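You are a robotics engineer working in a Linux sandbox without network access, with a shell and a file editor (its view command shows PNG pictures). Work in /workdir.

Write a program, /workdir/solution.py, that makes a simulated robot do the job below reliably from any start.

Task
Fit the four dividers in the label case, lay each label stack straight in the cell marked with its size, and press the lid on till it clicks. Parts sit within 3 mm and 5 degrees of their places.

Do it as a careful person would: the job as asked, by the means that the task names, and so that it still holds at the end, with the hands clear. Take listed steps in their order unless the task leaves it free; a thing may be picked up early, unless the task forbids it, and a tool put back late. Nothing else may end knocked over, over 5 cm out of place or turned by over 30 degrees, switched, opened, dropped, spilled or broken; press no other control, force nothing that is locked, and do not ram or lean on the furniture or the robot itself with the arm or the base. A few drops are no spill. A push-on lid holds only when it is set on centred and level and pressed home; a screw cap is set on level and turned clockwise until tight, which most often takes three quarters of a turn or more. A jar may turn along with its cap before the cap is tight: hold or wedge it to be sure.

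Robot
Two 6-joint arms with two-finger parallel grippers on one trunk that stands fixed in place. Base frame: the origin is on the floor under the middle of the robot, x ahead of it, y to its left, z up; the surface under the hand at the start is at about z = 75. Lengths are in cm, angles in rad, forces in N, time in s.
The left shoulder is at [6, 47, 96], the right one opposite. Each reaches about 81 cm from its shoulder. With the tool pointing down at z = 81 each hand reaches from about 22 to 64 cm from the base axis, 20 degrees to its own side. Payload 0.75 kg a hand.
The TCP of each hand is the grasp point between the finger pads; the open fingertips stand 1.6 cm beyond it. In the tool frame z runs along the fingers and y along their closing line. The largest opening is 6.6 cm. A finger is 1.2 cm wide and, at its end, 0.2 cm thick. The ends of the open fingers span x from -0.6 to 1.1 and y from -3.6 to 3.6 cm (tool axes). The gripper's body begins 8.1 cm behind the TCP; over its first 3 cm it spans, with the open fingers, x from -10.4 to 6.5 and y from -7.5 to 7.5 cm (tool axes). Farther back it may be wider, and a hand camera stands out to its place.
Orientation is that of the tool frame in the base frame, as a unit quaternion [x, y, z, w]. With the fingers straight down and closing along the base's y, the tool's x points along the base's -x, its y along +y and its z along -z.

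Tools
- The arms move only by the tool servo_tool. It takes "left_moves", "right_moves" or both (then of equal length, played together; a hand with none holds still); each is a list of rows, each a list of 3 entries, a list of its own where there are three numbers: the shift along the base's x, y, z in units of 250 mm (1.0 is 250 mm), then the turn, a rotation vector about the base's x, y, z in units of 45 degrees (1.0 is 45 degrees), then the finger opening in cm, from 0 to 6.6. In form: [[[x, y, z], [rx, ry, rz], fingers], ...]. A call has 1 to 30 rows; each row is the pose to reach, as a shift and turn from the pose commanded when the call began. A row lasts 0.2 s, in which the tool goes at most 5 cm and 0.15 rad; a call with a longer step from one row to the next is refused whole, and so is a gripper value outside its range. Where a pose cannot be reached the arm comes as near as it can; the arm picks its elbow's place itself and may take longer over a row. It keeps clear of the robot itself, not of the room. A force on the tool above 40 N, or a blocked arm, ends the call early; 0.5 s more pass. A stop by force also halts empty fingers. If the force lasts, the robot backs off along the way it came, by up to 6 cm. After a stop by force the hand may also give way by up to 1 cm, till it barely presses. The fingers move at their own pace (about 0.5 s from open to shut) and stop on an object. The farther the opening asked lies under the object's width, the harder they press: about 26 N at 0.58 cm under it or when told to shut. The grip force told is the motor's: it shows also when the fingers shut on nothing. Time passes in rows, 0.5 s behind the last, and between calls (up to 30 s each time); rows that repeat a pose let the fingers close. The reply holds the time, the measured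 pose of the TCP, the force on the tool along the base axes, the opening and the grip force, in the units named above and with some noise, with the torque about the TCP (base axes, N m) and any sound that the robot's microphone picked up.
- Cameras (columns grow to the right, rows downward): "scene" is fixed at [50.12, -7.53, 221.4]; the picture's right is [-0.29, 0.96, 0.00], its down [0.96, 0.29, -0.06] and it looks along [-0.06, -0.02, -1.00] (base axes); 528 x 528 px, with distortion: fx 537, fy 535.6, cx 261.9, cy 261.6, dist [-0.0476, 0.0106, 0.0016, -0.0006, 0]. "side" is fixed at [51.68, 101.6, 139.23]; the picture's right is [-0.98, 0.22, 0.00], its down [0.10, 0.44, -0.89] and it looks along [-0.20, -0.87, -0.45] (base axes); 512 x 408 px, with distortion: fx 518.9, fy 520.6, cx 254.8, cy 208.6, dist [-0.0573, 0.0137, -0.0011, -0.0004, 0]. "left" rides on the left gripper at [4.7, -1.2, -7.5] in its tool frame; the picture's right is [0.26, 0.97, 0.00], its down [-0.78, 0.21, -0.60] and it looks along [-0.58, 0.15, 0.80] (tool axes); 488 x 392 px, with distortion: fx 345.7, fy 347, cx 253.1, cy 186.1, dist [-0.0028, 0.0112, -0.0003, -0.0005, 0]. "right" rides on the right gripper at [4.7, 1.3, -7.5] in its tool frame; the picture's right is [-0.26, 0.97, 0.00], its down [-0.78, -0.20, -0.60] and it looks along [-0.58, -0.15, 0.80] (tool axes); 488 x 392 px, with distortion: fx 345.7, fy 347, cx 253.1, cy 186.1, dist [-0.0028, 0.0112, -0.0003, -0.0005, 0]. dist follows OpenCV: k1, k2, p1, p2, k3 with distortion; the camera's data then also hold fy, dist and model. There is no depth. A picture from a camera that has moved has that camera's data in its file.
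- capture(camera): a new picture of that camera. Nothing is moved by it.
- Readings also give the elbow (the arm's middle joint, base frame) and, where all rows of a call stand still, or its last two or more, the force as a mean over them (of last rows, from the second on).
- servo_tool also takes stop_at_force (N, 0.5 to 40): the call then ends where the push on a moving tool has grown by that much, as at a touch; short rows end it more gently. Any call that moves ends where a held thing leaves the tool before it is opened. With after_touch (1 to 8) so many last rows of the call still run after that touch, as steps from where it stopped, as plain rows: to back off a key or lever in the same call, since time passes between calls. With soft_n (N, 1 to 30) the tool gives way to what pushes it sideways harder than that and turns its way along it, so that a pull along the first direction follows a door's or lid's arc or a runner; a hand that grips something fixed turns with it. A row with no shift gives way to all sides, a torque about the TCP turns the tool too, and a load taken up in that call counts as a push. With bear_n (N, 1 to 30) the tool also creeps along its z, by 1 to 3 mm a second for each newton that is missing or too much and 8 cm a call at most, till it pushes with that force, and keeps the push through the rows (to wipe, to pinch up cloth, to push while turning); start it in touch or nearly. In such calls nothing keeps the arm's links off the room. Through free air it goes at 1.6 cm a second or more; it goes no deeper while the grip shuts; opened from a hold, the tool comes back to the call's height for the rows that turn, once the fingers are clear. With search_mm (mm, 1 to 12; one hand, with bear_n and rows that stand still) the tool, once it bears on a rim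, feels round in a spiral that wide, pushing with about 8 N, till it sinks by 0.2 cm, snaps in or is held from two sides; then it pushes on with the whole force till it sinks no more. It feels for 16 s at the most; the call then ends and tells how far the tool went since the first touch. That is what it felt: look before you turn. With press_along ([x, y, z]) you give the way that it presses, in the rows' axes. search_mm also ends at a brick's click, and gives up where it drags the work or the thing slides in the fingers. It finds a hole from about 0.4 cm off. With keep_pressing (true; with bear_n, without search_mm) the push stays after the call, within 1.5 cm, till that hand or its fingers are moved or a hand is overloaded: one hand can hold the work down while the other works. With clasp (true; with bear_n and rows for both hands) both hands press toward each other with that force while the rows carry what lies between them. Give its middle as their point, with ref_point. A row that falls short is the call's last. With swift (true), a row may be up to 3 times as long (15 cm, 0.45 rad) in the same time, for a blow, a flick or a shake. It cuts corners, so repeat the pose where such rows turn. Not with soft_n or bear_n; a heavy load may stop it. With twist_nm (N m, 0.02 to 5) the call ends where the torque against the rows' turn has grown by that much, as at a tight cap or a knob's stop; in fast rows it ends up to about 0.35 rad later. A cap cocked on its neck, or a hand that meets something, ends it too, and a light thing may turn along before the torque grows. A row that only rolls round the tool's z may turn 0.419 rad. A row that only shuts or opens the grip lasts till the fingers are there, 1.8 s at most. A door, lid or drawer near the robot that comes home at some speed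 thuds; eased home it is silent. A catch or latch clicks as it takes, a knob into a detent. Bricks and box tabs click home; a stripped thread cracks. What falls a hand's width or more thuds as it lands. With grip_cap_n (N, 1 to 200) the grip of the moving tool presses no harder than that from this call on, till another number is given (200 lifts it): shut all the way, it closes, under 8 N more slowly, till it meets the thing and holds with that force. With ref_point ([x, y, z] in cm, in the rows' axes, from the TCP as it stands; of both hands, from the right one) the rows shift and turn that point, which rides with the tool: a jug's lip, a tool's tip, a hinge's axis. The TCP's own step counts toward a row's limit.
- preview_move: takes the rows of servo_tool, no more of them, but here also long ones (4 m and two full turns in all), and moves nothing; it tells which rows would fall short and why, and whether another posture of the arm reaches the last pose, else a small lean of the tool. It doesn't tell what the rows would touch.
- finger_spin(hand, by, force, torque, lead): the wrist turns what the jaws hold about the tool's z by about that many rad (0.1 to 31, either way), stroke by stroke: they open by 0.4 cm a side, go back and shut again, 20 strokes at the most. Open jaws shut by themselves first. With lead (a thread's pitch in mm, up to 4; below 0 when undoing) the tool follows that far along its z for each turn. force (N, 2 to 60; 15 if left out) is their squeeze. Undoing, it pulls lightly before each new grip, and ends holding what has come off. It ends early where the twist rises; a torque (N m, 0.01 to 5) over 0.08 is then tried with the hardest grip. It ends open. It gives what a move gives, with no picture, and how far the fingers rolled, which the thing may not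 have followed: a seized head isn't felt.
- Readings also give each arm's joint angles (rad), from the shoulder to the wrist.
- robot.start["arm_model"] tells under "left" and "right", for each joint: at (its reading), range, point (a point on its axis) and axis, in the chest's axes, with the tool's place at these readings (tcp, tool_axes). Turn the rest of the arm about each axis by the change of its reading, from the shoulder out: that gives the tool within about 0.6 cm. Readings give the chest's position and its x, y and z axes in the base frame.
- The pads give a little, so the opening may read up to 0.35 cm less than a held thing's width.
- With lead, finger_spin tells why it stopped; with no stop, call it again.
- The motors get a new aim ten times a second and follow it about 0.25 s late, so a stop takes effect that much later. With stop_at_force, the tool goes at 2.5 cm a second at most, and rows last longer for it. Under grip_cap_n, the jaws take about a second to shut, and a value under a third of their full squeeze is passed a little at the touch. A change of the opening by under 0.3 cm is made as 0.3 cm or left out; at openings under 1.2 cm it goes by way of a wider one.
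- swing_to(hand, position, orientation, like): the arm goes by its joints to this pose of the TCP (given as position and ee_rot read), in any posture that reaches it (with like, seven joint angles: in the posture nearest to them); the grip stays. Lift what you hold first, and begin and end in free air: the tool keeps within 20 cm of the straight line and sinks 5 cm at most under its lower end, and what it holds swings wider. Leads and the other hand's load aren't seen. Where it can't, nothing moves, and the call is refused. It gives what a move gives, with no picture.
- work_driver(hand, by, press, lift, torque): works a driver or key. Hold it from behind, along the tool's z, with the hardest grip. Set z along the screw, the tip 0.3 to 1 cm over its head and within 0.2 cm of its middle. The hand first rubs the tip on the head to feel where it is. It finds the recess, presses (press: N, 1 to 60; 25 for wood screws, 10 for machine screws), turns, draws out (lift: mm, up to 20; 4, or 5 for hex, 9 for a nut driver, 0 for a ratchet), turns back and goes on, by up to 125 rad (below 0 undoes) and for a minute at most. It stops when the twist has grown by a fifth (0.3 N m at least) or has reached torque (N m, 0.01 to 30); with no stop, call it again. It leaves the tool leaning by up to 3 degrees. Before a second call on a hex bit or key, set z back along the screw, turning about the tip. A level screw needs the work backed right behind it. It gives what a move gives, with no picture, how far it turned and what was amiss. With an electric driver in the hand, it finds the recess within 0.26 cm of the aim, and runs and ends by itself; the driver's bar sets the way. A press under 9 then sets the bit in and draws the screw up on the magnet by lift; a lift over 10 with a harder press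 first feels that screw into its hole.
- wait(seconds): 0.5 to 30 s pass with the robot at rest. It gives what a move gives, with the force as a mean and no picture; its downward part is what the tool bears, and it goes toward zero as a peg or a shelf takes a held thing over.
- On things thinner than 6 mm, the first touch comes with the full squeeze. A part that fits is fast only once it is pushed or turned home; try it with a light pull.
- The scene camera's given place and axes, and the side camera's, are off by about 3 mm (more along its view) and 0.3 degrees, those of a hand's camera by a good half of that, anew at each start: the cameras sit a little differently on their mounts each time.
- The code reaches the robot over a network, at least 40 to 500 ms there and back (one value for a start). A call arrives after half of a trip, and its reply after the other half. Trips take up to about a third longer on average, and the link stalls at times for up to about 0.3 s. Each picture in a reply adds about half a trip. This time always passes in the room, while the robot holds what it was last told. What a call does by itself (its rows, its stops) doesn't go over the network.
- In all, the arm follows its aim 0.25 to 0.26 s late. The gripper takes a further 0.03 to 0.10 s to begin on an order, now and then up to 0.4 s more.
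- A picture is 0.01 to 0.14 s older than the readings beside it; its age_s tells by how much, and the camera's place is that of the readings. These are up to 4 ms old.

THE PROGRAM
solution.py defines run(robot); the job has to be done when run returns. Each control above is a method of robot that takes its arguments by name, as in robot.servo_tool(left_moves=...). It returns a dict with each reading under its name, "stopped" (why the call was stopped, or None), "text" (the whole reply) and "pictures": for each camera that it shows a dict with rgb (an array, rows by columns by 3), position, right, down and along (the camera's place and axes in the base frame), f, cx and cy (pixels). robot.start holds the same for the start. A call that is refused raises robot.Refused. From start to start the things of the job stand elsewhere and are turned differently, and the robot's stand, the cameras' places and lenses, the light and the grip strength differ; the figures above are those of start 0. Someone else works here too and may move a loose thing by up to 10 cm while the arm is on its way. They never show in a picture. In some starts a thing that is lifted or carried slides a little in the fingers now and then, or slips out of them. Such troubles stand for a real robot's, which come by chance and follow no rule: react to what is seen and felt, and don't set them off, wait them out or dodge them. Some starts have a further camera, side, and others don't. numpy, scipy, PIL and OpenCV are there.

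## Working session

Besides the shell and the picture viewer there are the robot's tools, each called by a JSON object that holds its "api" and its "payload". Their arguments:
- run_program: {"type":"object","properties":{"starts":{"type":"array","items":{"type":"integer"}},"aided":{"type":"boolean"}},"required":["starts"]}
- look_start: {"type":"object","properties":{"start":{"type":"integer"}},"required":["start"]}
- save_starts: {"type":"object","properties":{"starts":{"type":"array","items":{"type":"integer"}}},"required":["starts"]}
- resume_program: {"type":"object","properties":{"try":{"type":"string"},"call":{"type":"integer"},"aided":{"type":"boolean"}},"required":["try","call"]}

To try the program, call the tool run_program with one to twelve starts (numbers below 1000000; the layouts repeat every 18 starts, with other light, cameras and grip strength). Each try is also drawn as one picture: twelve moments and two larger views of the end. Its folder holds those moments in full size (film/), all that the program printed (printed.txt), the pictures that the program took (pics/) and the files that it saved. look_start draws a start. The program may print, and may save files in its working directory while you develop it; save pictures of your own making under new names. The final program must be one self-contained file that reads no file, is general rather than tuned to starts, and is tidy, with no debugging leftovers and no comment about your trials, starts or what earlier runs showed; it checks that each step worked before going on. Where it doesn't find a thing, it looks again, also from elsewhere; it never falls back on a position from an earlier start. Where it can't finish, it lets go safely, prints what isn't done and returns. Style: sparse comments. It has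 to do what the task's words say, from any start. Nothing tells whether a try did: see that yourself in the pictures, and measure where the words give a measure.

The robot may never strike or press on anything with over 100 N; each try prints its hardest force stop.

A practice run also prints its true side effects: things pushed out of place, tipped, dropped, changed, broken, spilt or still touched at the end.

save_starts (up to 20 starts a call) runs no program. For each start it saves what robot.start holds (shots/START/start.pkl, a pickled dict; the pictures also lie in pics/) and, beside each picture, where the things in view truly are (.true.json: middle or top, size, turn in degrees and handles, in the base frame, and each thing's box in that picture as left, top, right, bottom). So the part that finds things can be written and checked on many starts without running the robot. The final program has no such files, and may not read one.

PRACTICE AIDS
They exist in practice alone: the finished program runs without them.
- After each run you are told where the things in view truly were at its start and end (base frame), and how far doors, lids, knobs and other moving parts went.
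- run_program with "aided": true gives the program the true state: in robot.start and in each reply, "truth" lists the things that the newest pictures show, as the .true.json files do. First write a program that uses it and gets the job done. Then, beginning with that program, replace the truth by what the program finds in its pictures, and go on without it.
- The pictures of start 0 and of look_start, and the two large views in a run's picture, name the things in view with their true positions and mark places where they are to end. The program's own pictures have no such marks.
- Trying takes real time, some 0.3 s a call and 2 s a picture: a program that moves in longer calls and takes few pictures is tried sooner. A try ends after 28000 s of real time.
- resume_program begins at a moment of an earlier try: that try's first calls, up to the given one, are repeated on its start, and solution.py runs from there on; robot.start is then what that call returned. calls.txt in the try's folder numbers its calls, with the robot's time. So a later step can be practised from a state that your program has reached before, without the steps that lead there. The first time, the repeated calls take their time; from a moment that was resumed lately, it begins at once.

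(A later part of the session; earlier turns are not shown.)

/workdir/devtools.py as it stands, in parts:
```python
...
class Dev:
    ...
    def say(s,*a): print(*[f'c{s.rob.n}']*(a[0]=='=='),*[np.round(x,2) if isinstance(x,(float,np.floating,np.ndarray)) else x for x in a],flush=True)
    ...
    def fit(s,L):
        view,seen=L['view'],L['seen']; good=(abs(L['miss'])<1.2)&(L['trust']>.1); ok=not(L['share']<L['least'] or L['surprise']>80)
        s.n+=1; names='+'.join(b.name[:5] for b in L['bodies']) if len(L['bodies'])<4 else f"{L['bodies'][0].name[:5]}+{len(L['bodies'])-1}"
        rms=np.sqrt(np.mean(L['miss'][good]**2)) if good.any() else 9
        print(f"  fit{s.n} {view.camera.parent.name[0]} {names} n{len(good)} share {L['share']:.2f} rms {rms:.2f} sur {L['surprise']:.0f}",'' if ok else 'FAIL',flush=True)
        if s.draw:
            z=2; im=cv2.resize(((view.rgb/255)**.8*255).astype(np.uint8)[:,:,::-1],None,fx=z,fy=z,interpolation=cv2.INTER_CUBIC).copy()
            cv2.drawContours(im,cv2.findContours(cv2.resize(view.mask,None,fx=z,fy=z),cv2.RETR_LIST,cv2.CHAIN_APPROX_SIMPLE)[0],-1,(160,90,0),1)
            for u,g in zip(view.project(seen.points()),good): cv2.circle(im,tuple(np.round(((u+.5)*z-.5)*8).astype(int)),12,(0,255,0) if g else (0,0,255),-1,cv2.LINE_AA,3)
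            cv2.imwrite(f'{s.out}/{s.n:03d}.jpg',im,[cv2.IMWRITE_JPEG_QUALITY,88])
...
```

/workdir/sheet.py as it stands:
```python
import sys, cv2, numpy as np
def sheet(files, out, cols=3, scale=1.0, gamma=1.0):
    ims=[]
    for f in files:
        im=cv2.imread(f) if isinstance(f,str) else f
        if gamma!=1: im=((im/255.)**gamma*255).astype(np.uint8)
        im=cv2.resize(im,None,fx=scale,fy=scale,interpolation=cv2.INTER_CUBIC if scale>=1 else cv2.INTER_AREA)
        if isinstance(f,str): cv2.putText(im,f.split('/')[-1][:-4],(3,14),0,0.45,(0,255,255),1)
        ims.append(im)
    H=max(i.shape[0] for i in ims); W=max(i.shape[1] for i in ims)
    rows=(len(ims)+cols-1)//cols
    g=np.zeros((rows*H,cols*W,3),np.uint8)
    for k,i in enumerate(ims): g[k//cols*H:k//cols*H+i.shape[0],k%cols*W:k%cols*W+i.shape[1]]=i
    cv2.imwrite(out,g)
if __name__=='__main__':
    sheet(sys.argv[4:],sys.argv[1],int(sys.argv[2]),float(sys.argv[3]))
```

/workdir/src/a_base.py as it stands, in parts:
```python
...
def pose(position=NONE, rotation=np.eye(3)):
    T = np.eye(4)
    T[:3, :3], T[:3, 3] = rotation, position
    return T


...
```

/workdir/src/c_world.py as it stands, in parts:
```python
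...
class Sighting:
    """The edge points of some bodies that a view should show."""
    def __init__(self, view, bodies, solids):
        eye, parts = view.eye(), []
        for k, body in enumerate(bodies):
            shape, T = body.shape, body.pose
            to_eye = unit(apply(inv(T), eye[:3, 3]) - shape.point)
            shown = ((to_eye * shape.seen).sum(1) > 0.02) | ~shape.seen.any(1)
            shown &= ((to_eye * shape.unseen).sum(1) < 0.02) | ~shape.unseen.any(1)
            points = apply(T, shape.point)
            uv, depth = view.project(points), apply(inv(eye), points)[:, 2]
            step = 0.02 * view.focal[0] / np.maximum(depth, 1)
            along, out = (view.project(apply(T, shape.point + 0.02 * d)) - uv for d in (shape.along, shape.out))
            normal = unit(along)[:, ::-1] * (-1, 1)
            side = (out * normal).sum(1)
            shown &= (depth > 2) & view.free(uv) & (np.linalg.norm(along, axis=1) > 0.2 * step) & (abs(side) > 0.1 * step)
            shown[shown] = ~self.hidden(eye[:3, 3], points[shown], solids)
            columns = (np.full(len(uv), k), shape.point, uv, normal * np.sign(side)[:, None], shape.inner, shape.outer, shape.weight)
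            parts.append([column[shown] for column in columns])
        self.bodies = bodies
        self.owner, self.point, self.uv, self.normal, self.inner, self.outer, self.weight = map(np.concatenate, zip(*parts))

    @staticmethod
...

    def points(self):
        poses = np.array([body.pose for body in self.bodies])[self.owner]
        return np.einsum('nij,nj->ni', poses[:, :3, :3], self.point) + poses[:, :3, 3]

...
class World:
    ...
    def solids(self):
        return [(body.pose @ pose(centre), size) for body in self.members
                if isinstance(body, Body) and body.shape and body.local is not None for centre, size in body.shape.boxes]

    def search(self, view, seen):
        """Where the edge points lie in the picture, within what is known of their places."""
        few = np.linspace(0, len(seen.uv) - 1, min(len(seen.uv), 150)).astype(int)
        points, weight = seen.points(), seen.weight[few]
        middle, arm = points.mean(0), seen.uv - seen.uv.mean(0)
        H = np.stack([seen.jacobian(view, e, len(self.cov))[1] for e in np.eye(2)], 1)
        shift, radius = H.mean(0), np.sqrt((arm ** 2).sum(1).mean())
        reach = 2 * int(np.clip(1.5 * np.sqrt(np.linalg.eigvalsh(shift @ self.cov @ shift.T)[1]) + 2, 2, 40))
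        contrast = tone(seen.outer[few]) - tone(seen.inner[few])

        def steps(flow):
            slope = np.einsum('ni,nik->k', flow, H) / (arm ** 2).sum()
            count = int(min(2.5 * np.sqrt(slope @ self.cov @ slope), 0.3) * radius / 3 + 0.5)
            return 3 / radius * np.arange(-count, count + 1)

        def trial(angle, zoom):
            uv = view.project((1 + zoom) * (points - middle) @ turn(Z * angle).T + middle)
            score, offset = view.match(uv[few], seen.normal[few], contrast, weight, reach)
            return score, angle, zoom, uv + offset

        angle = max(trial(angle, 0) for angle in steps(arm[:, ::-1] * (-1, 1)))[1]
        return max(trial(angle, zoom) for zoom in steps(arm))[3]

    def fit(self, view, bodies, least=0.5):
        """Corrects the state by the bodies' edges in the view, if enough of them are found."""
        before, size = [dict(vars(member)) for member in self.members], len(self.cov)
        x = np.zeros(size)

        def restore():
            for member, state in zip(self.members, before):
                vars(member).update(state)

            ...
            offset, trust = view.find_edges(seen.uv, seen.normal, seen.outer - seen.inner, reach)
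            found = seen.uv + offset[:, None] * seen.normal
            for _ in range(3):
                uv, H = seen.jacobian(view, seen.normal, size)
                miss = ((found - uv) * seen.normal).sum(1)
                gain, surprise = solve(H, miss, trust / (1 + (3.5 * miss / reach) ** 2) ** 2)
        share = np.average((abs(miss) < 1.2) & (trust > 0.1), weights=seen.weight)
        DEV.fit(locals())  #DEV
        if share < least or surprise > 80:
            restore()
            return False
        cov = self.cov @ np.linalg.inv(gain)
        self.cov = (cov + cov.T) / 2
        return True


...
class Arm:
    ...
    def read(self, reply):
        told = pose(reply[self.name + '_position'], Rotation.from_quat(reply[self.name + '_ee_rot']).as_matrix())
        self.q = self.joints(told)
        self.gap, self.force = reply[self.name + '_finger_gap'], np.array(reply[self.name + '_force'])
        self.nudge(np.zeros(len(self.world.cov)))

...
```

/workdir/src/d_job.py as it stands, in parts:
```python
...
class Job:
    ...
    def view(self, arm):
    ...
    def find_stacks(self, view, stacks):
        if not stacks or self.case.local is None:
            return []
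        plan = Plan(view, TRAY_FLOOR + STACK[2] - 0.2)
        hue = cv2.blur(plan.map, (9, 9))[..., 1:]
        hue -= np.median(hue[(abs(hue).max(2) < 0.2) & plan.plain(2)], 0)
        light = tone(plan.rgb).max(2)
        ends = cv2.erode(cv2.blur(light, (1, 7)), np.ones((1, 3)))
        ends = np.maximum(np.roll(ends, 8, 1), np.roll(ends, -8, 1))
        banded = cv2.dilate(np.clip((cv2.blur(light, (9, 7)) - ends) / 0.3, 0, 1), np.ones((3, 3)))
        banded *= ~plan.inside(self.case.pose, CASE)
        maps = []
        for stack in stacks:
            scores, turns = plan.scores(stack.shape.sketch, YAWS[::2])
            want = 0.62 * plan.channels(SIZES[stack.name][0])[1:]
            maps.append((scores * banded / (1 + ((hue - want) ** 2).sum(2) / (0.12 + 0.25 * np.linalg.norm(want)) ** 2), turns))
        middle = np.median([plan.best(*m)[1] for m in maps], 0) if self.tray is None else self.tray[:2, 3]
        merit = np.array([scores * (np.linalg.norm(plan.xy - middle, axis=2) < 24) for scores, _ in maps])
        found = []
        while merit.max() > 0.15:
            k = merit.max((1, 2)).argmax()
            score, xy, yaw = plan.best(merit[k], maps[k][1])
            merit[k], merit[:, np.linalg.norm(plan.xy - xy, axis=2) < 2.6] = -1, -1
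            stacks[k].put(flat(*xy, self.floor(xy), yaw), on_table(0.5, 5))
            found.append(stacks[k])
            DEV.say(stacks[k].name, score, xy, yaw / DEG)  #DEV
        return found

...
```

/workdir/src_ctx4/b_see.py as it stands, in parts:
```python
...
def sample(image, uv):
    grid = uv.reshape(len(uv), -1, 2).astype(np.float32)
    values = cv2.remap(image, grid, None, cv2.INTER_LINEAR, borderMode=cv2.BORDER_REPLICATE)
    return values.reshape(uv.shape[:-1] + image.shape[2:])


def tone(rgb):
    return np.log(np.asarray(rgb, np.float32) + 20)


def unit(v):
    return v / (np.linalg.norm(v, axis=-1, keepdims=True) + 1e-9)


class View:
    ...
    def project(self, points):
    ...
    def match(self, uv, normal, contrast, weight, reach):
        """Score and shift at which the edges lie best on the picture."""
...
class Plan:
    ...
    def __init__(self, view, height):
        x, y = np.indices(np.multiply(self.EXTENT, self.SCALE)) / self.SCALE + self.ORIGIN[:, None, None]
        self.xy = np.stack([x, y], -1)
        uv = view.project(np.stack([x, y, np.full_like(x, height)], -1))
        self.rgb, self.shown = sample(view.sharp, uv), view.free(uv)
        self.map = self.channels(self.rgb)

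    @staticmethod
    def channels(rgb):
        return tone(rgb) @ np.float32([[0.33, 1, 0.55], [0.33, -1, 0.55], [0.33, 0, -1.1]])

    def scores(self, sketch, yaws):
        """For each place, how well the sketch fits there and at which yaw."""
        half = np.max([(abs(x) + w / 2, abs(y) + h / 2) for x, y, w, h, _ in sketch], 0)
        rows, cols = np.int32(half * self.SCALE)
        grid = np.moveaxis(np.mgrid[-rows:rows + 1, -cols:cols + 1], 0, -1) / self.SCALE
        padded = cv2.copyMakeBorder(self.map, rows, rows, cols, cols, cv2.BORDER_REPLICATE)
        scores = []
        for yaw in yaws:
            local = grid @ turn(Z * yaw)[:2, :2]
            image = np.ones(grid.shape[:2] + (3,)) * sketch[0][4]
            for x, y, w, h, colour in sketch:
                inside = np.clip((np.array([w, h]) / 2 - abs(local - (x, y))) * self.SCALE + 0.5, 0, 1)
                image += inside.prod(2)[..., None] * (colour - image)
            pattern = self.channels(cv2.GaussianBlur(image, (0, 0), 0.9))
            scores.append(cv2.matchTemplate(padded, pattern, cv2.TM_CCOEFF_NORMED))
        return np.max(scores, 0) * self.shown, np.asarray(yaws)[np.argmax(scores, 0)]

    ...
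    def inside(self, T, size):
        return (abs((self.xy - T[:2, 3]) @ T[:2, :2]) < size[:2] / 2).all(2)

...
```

View /workdir/viz/a.jpg

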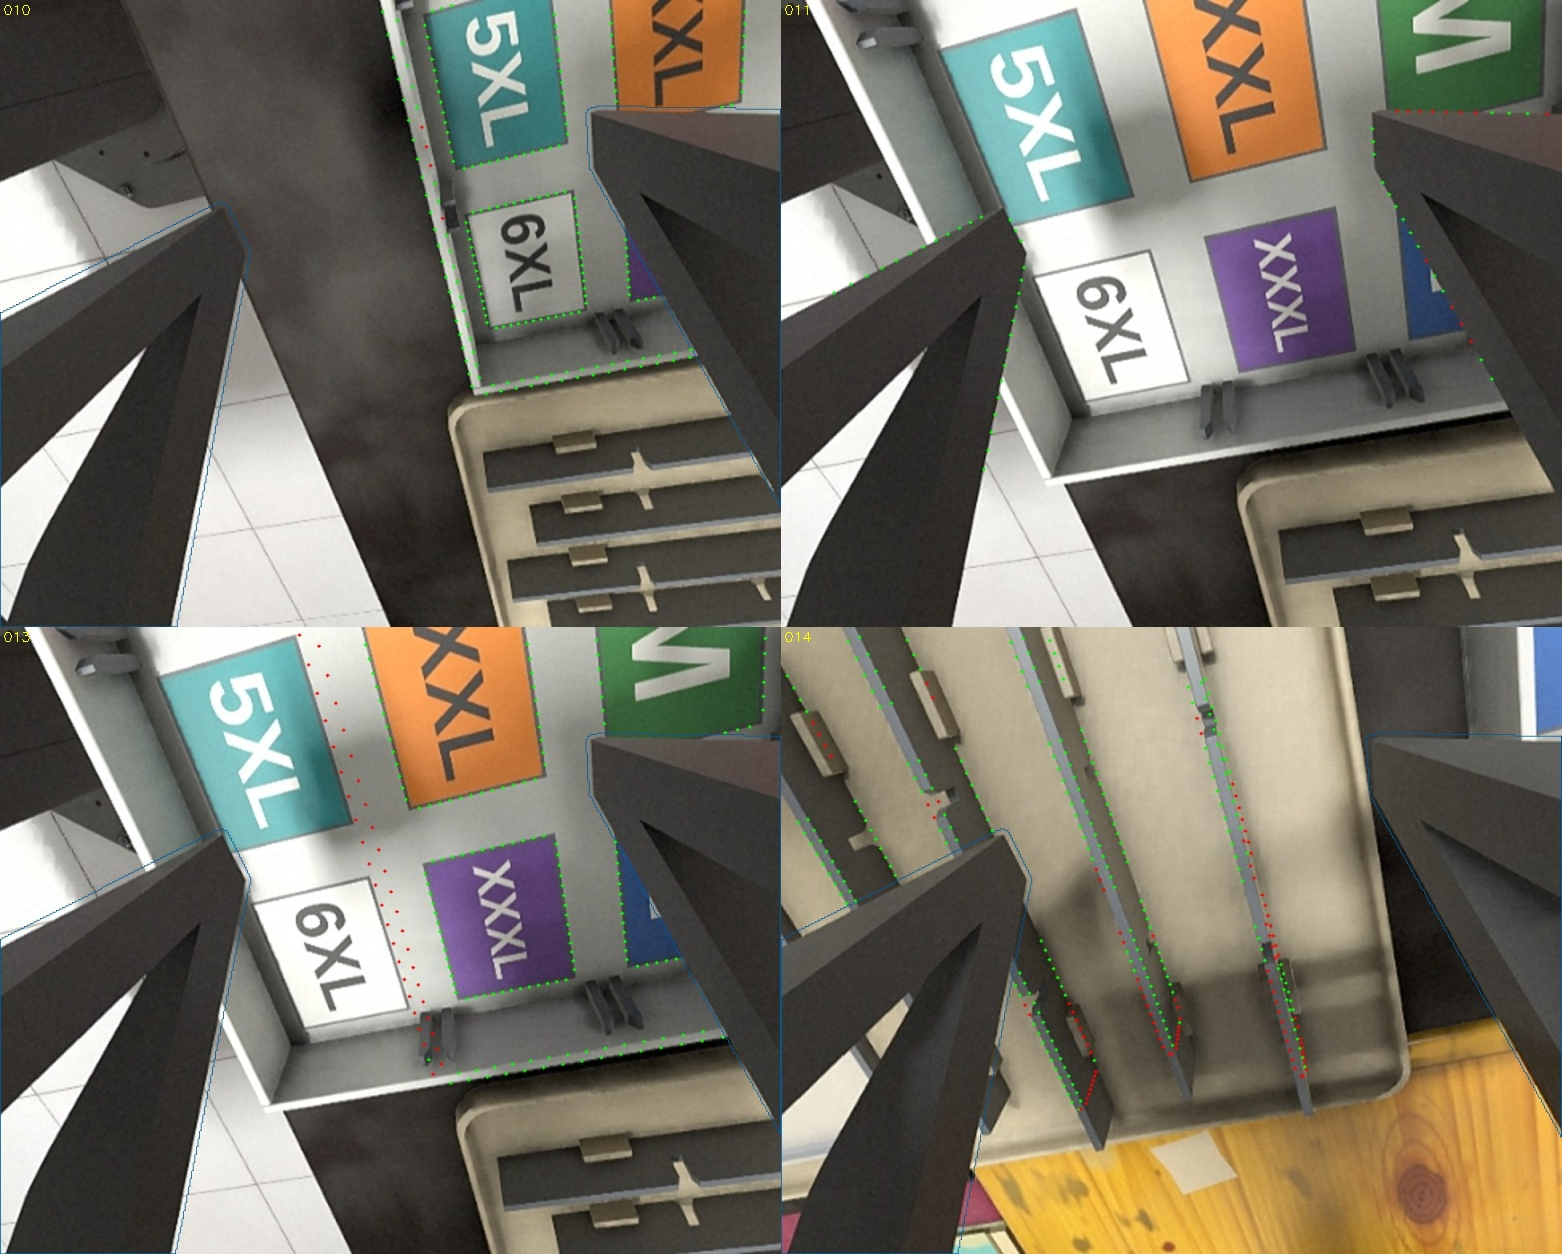

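```bash
cd /workdir && export OMP_NUM_THREADS=1 && cat > ed.py <<'E'
A,B,C,D,E=['src/%s.py'%p for p in ('a_base','b_see','c_world','d_job','e_steps')]
def sub(f,a,b):
    s=open(f).read(); assert s.count(a)==1,(f,a,s.count(a)); open(f,'w').write(s.replace(a,b))
def between(f,a,b,new):
    s=open(f).read(); i=s.index(a); j=s.index(b,i); open(f,'w').write(s[:i]+new+s[j:])
E
grep -n "class Sighting\|class World\|class Body\|class Plan\|^class Arm" src/*; python - <<'E'
from ed import *
# colour check
sub(B,'''def unit(v):''','''def channels(rgb):
    """Lightness and two axes of hue."""
    return tone(rgb) @ np.float32([[0.33, 1, 0.55], [0.33, -1, 0.55], [0.33, 0, -1.1]])


def unit(v):''')
sub(B,'''        self.map = self.channels(self.rgb)

    @staticmethod
    def channels(rgb):
        return tone(rgb) @ np.float32([[0.33, 1, 0.55], [0.33, -1, 0.55], [0.33, 0, -1.1]])
''','''        self.map = channels(self.rgb)
''')
sub(B,"pattern = self.channels(","pattern = channels(")
sub(D,"plan.channels(","channels(")
sub(C,'''            columns = (np.full(len(uv), k), shape.point, uv, normal * np.sign(side)[:, None], shape.inner, shape.outer, shape.weight)
''','''            columns = (np.full(len(uv), k), shape.point, uv, uv - 10 * out, normal * np.sign(side)[:, None],
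                       shape.inner, shape.outer, shape.weight)
''')
sub(C,'''        self.owner, self.point, self.uv, self.normal, self.inner, self.outer, self.weight = map(np.concatenate, zip(*parts))
''','''        self.owner, self.point, self.uv, self.inside, self.normal, self.inner, self.outer, self.weight = map(np.concatenate, zip(*parts))
        self.contrast = tone(self.outer) - tone(self.inner)
''')
sub(C,'''    def points(self):
        poses''','''    def right_hues(self, view):
        """The share of the coloured edges that have their colour inside."""
        want, got = channels(self.inner)[:, 1:], channels(sample(view.sharp, self.inside))[:, 1:]
        strength = (want ** 2).sum(1)
        gain = np.clip((got * want).sum(1) / (strength + 1e-6), 0.3, 1.2)
        right = np.linalg.norm(got - gain[:, None] * want, axis=1) < 0.28
        coloured = (strength > 0.1) | (self.inner.min(1) > 225)
        return right[coloured].mean() if coloured.sum() > 8 else 1.0

    def points(self):
        poses''')
sub(C,'''        contrast = tone(seen.outer[few]) - tone(seen.inner[few])

''','''
''')
sub(C,"seen.normal[few], contrast, weight, reach)","seen.normal[few], seen.contrast[few], weight, reach)")
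sub(C,"if share < least or surprise > 80:","if share < least or surprise > 80 or seen.right_hues(view) < 0.45:")
sub(C,'''    def fit(self, view, bodies, least=0.5):''','''    def slide(self, view, bodies):
        """Shifts long things along their length to where their ends show."""
        seen, along = Sighting(view, bodies, self.solids()), bodies[0].pose[:3, 0]

        def merit(shift):
            score, _ = view.match(view.project(seen.points() + shift * along), seen.normal, seen.contrast, seen.weight, 2)
            return score * (1 - 0.02 * shift ** 2)

        shift = max(np.arange(-15, 16) / 10, key=merit)
        DEV.say('  slide', shift, np.array([merit(s) for s in np.arange(-15, 16, 3) / 10]))  #DEV
        for body in bodies:
            body.local = body.local @ pose(shift * X)

    def fit(self, view, bodies, least=0.5):''')
sub('devtools.py',"ok=not(L['share']<L['least'] or L['surprise']>80)","hue=seen.right_hues(view); ok=not(L['share']<L['least'] or L['surprise']>80 or hue<.45)")
sub('devtools.py',"""sur {L['surprise']:.0f}",""","""sur {L['surprise']:.0f} hue {hue:.2f}",""")
E
sed -n '/def clasp/,/def take/p' src/e_steps.py | head -5
```

```text
src/b_see.py:82:class Plan:
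src/c_world.py:5:class Body:
src/c_world.py:33:class Sighting:
src/c_world.py:83:class World:
src/c_world.py:187:class Arm:
    def clasp(self, arm, thing, grasp, opening, company, squeeze=200):
        """Grips the thing with the tool at `grasp` in its frame."""
        def above(height):
            return arm.within_reach(raised(thing.pose @ grasp, height))
```

```bash
cd /workdir && for s in 112 151 176 199 219 242 262 282 323; do echo $s $(grep -B9 "pick true" runs/011_start$s/log.txt | grep "r long\|r short" | awk '{printf "%s%s:%s ", substr($3,1,1), ($4 ~ /^\+/ ? $4 : ""), $(NF-4-($NF=="FAIL"))}'); done; echo; for s in 112 151 219 242 262 282 323; do echo $s $(grep -B3 "pick true" runs/011_start$s/log.txt | grep " fit" | grep -v "long\|short\|finge\|case" | awk '{printf "%s:%s ", $3, $6}'); done
```

```text
112 l+3:0.85 l:0.48 l:0.46 s+short:0.87 l:0.53 s:0.45 s:0.25 s:0.25 s:0.48 s:0.29 s:0.37
151 l+3:0.85 l:0.38 l:0.50 s+short:0.90 l:0.52 s:0.51 s:0.30 s:0.31 s:0.78 s:0.54
176 l+3:0.75 l:0.46 l:0.46 s+short:0.73 l:0.48 l:0.50 s:0.52 s:0.41 s:0.40 s:0.62 s:0.44 s:0.44
199 l+3:0.81 l:0.54 s+short:0.85 l:0.60 s:0.56 s:0.27 s:0.29 s:0.58 s:0.31 s:0.30
219 l+3:0.72 l:0.44 l:0.54 s+short:0.83 l:0.52 s:0.84 s:0.59 s:0.71 s:0.57
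242 l+3:0.77 l:0.41 l:0.41 s+short:0.82 l:0.54 s:0.61 s:0.40 s:0.37 s:0.41 s:0.34 s:0.37
262 l+3:0.78 l:0.49 l:0.47 s+short:0.78 l:0.55 s:0.83 s:0.54 s:0.68 s:0.59
282 l+3:0.80 l:0.55 s+short:0.88 l:0.56 s:0.48 s:0.24 s:0.28 s:0.92 s:0.70
323 l+3:0.78 l:0.52 s+short:0.79 l:0.45 l:0.42 s:0.86 s:0.59 s:0.73 s:0.41 s:0.40

112 XL:0.88 XL:0.82 S:0.94 S:0.92 S:0.91 S:0.76 S:1.00 S:1.00 5XL:0.85 5XL:0.90 5XL:0.97 5XL:0.97 6XL:0.88 6XL:0.75 6XL:0.96 6XL:0.89 XXXL:0.75 XXXL:0.75 XXXL:0.71 XXXL:0.86 L:0.84 L:0.83 L:0.82 L:0.93 M:0.71 M:0.60 M:0.68 M:0.84 4XL:0.89 4XL:0.78 XXL:0.90 XXL:0.79 XXL:0.96 XXL:0.96 lid:0.92 lid:0.90
151 XL:1.00 XL:0.95 S:1.00 S:0.82 S:1.00 S:1.00 5XL:0.99 5XL:0.94 5XL:0.94 5XL:0.98 6XL:1.00 6XL:0.89 6XL:0.86 6XL:0.91 XXXL:0.65 XXXL:0.76 XXXL:0.82 XXXL:0.75 L:0.92 L:0.65 L:0.93 L:0.91 M:1.00 M:0.71 M:0.70 M:0.69 4XL:0.97 4XL:0.95 4XL:0.62 4XL:0.75 XXL:0.99 XXL:0.87 XXL:0.97 XXL:0.99 lid:0.97 lid:0.88 lid:0.86 lid:0.86
219 XL:0.95 XL:0.92 S:0.83 S:0.69 5XL:0.77 5XL:0.73 6XL:0.86 6XL:0.78 XXXL:0.72 XXXL:0.74 L:0.83 L:0.85 L:0.81 L:0.76 M:0.76 M:0.56 M:0.74 M:0.69 4XL:0.88 4XL:0.90 XXL:0.93 XXL:0.89 XXL:0.96 XXL:0.93 lid:0.91 lid:0.90
242 XL:0.80 XL:0.68 S:0.89 S:0.87 5XL:0.92 5XL:0.87 6XL:0.84 6XL:0.72 XXXL:0.72 XXXL:0.69 L:0.91 L:0.85 L:0.84 L:0.77 M:0.75 M:0.74 M:0.64 M:0.63 4XL:0.94 4XL:0.93 XXL:0.82 XXL:0.77 lid:0.83 lid:0.90
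262 XL:0.96 XL:0.77 S:0.96 S:0.73 5XL:1.00 5XL:0.75 XXXL:0.68 XXXL:0.64 6XL:0.84 6XL:0.72 L:0.98 L:0.77 L:0.88 L:0.79 M:0.75 M:0.68 M:0.71 M:0.67 4XL:0.85 4XL:0.83 XXL:1.00 XXL:0.92 XXL:0.72 XXL:0.73 XXL:0.50 XXL:0.50 XXL:0.50 XXL:0.50 XXL:1.00 XXL:1.00 lid:0.87 lid:0.82
282 XL:1.00 XL:0.95 S:0.88 S:0.96 S:0.92 S:1.00 S:1.00 S:1.00 5XL:0.82 5XL:0.94 6XL:0.96 6XL:0.84 6XL:0.97 6XL:0.99 XXXL:0.97 XXXL:0.70 L:0.97 L:0.84 L:0.95 L:0.87 M:0.76 M:0.66 M:0.64 M:0.76 4XL:0.88 4XL:0.94 XXL:0.97 XXL:0.89 lid:0.88 lid:0.88
323 XL:1.00 XL:0.96 S:0.86 S:0.96 5XL:0.93 5XL:0.96 6XL:0.87 6XL:0.96 XXXL:1.00 XXXL:0.72 L:0.99 L:0.82 M:0.74 M:0.65 4XL:0.87 4XL:0.89 4XL:0.94 4XL:0.73 XXL:0.85 XXL:0.84 XXL:0.95 XXL:0.87 lid:0.79 lid:0.87
```

```bash
cd /workdir && for s in 112 242 151 199 282 176; do n=$(grep -B9 "pick true" runs/011_start$s/log.txt | grep "r short" | sed -n '1p' | awk '{print substr($1,4)}'); m=$(grep -B9 "pick true" runs/011_start$s/log.txt | grep "r short" | sed -n '2p' | awk '{print substr($1,4)}'); echo runs/011_start$s/fits/$(printf %03d $n).jpg; done > /tmp/l; cat /tmp/l; python sheet.py viz/a.jpg 3 0.65 $(cat /tmp/l)
```

```text
runs/011_start112/fits/046.jpg
runs/011_start242/fits/031.jpg
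runs/011_start151/fits/035.jpg
runs/011_start199/fits/125.jpg
runs/011_start282/fits/030.jpg
runs/011_start176/fits/041.jpg
```

View /workdir/viz/a.jpg

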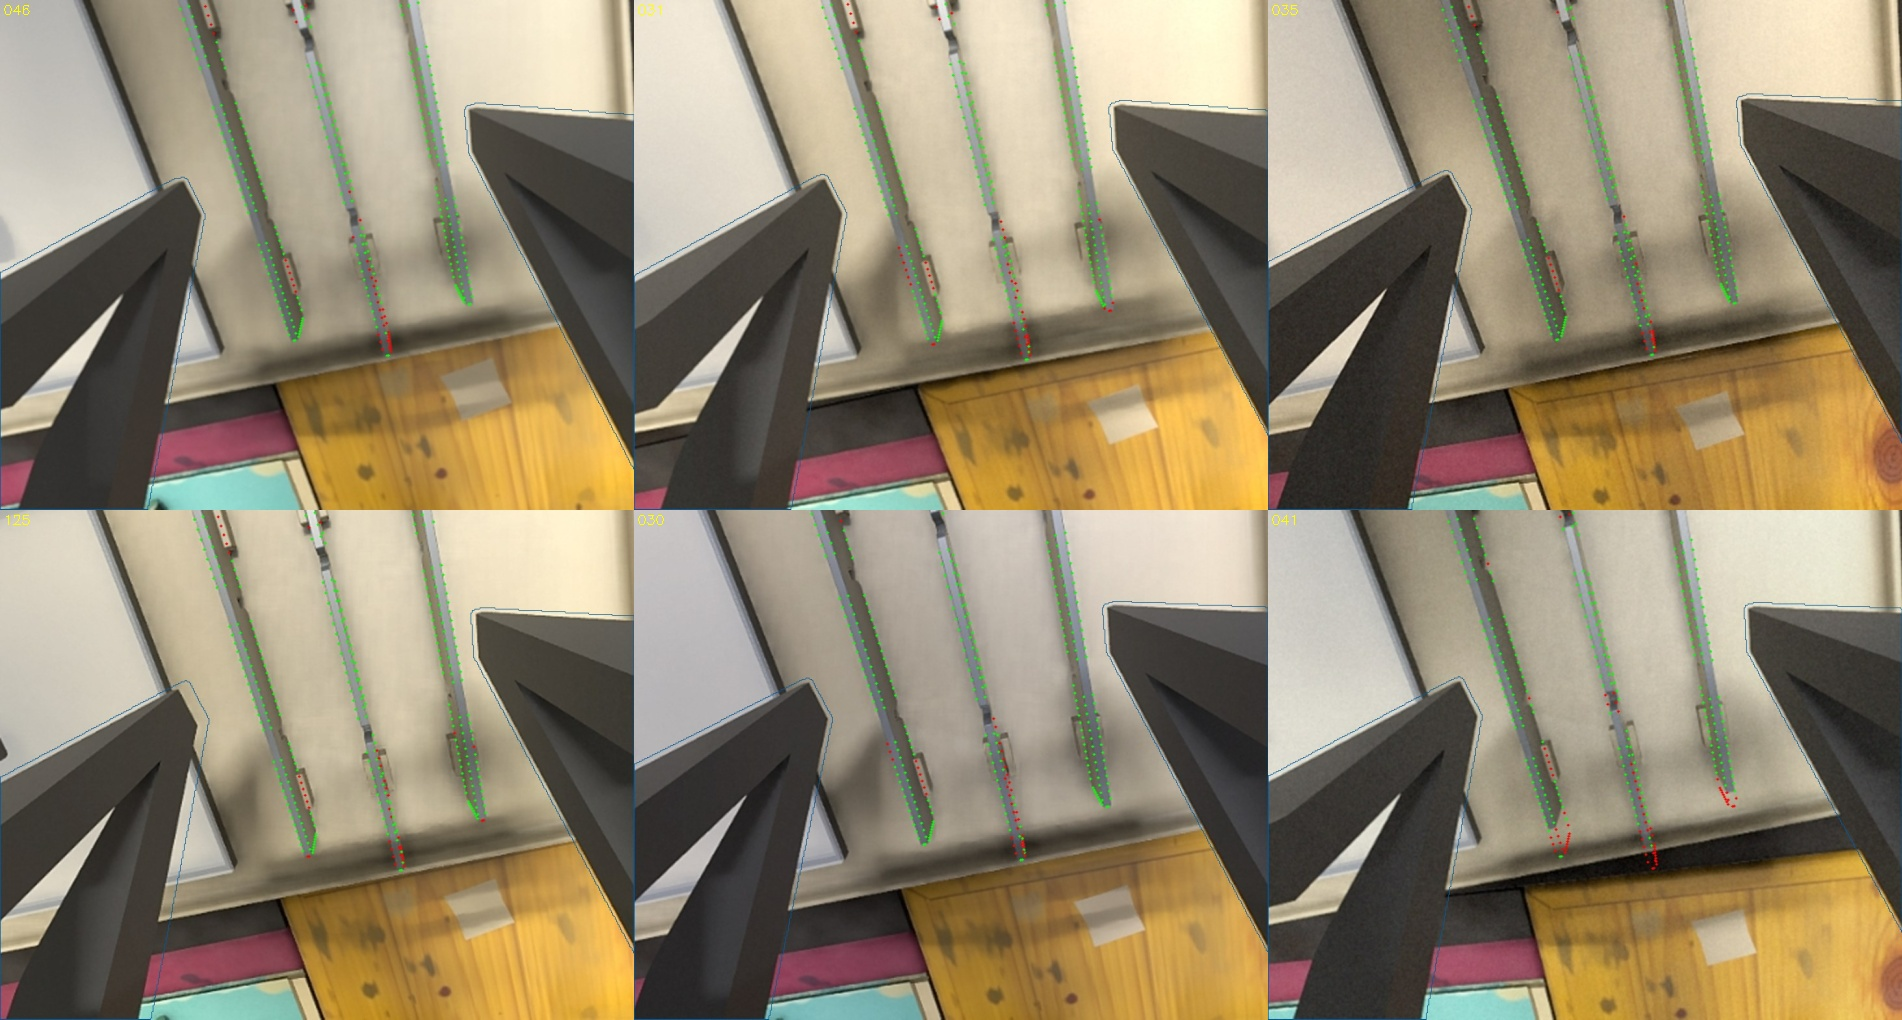

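```bash
cd /workdir && for s in 112 242 282; do grep -B9 "pick true" runs/011_start$s/log.txt | grep "r short " | awk -v s=$s '{printf "runs/011_start%s/fits/%03d.jpg\n", s, substr($1,4)}' | sed -n '1p;4p'; done > /tmp/l; python sheet.py viz/a.jpg 3 0.65 $(cat /tmp/l)
```

```text
(no output)
```

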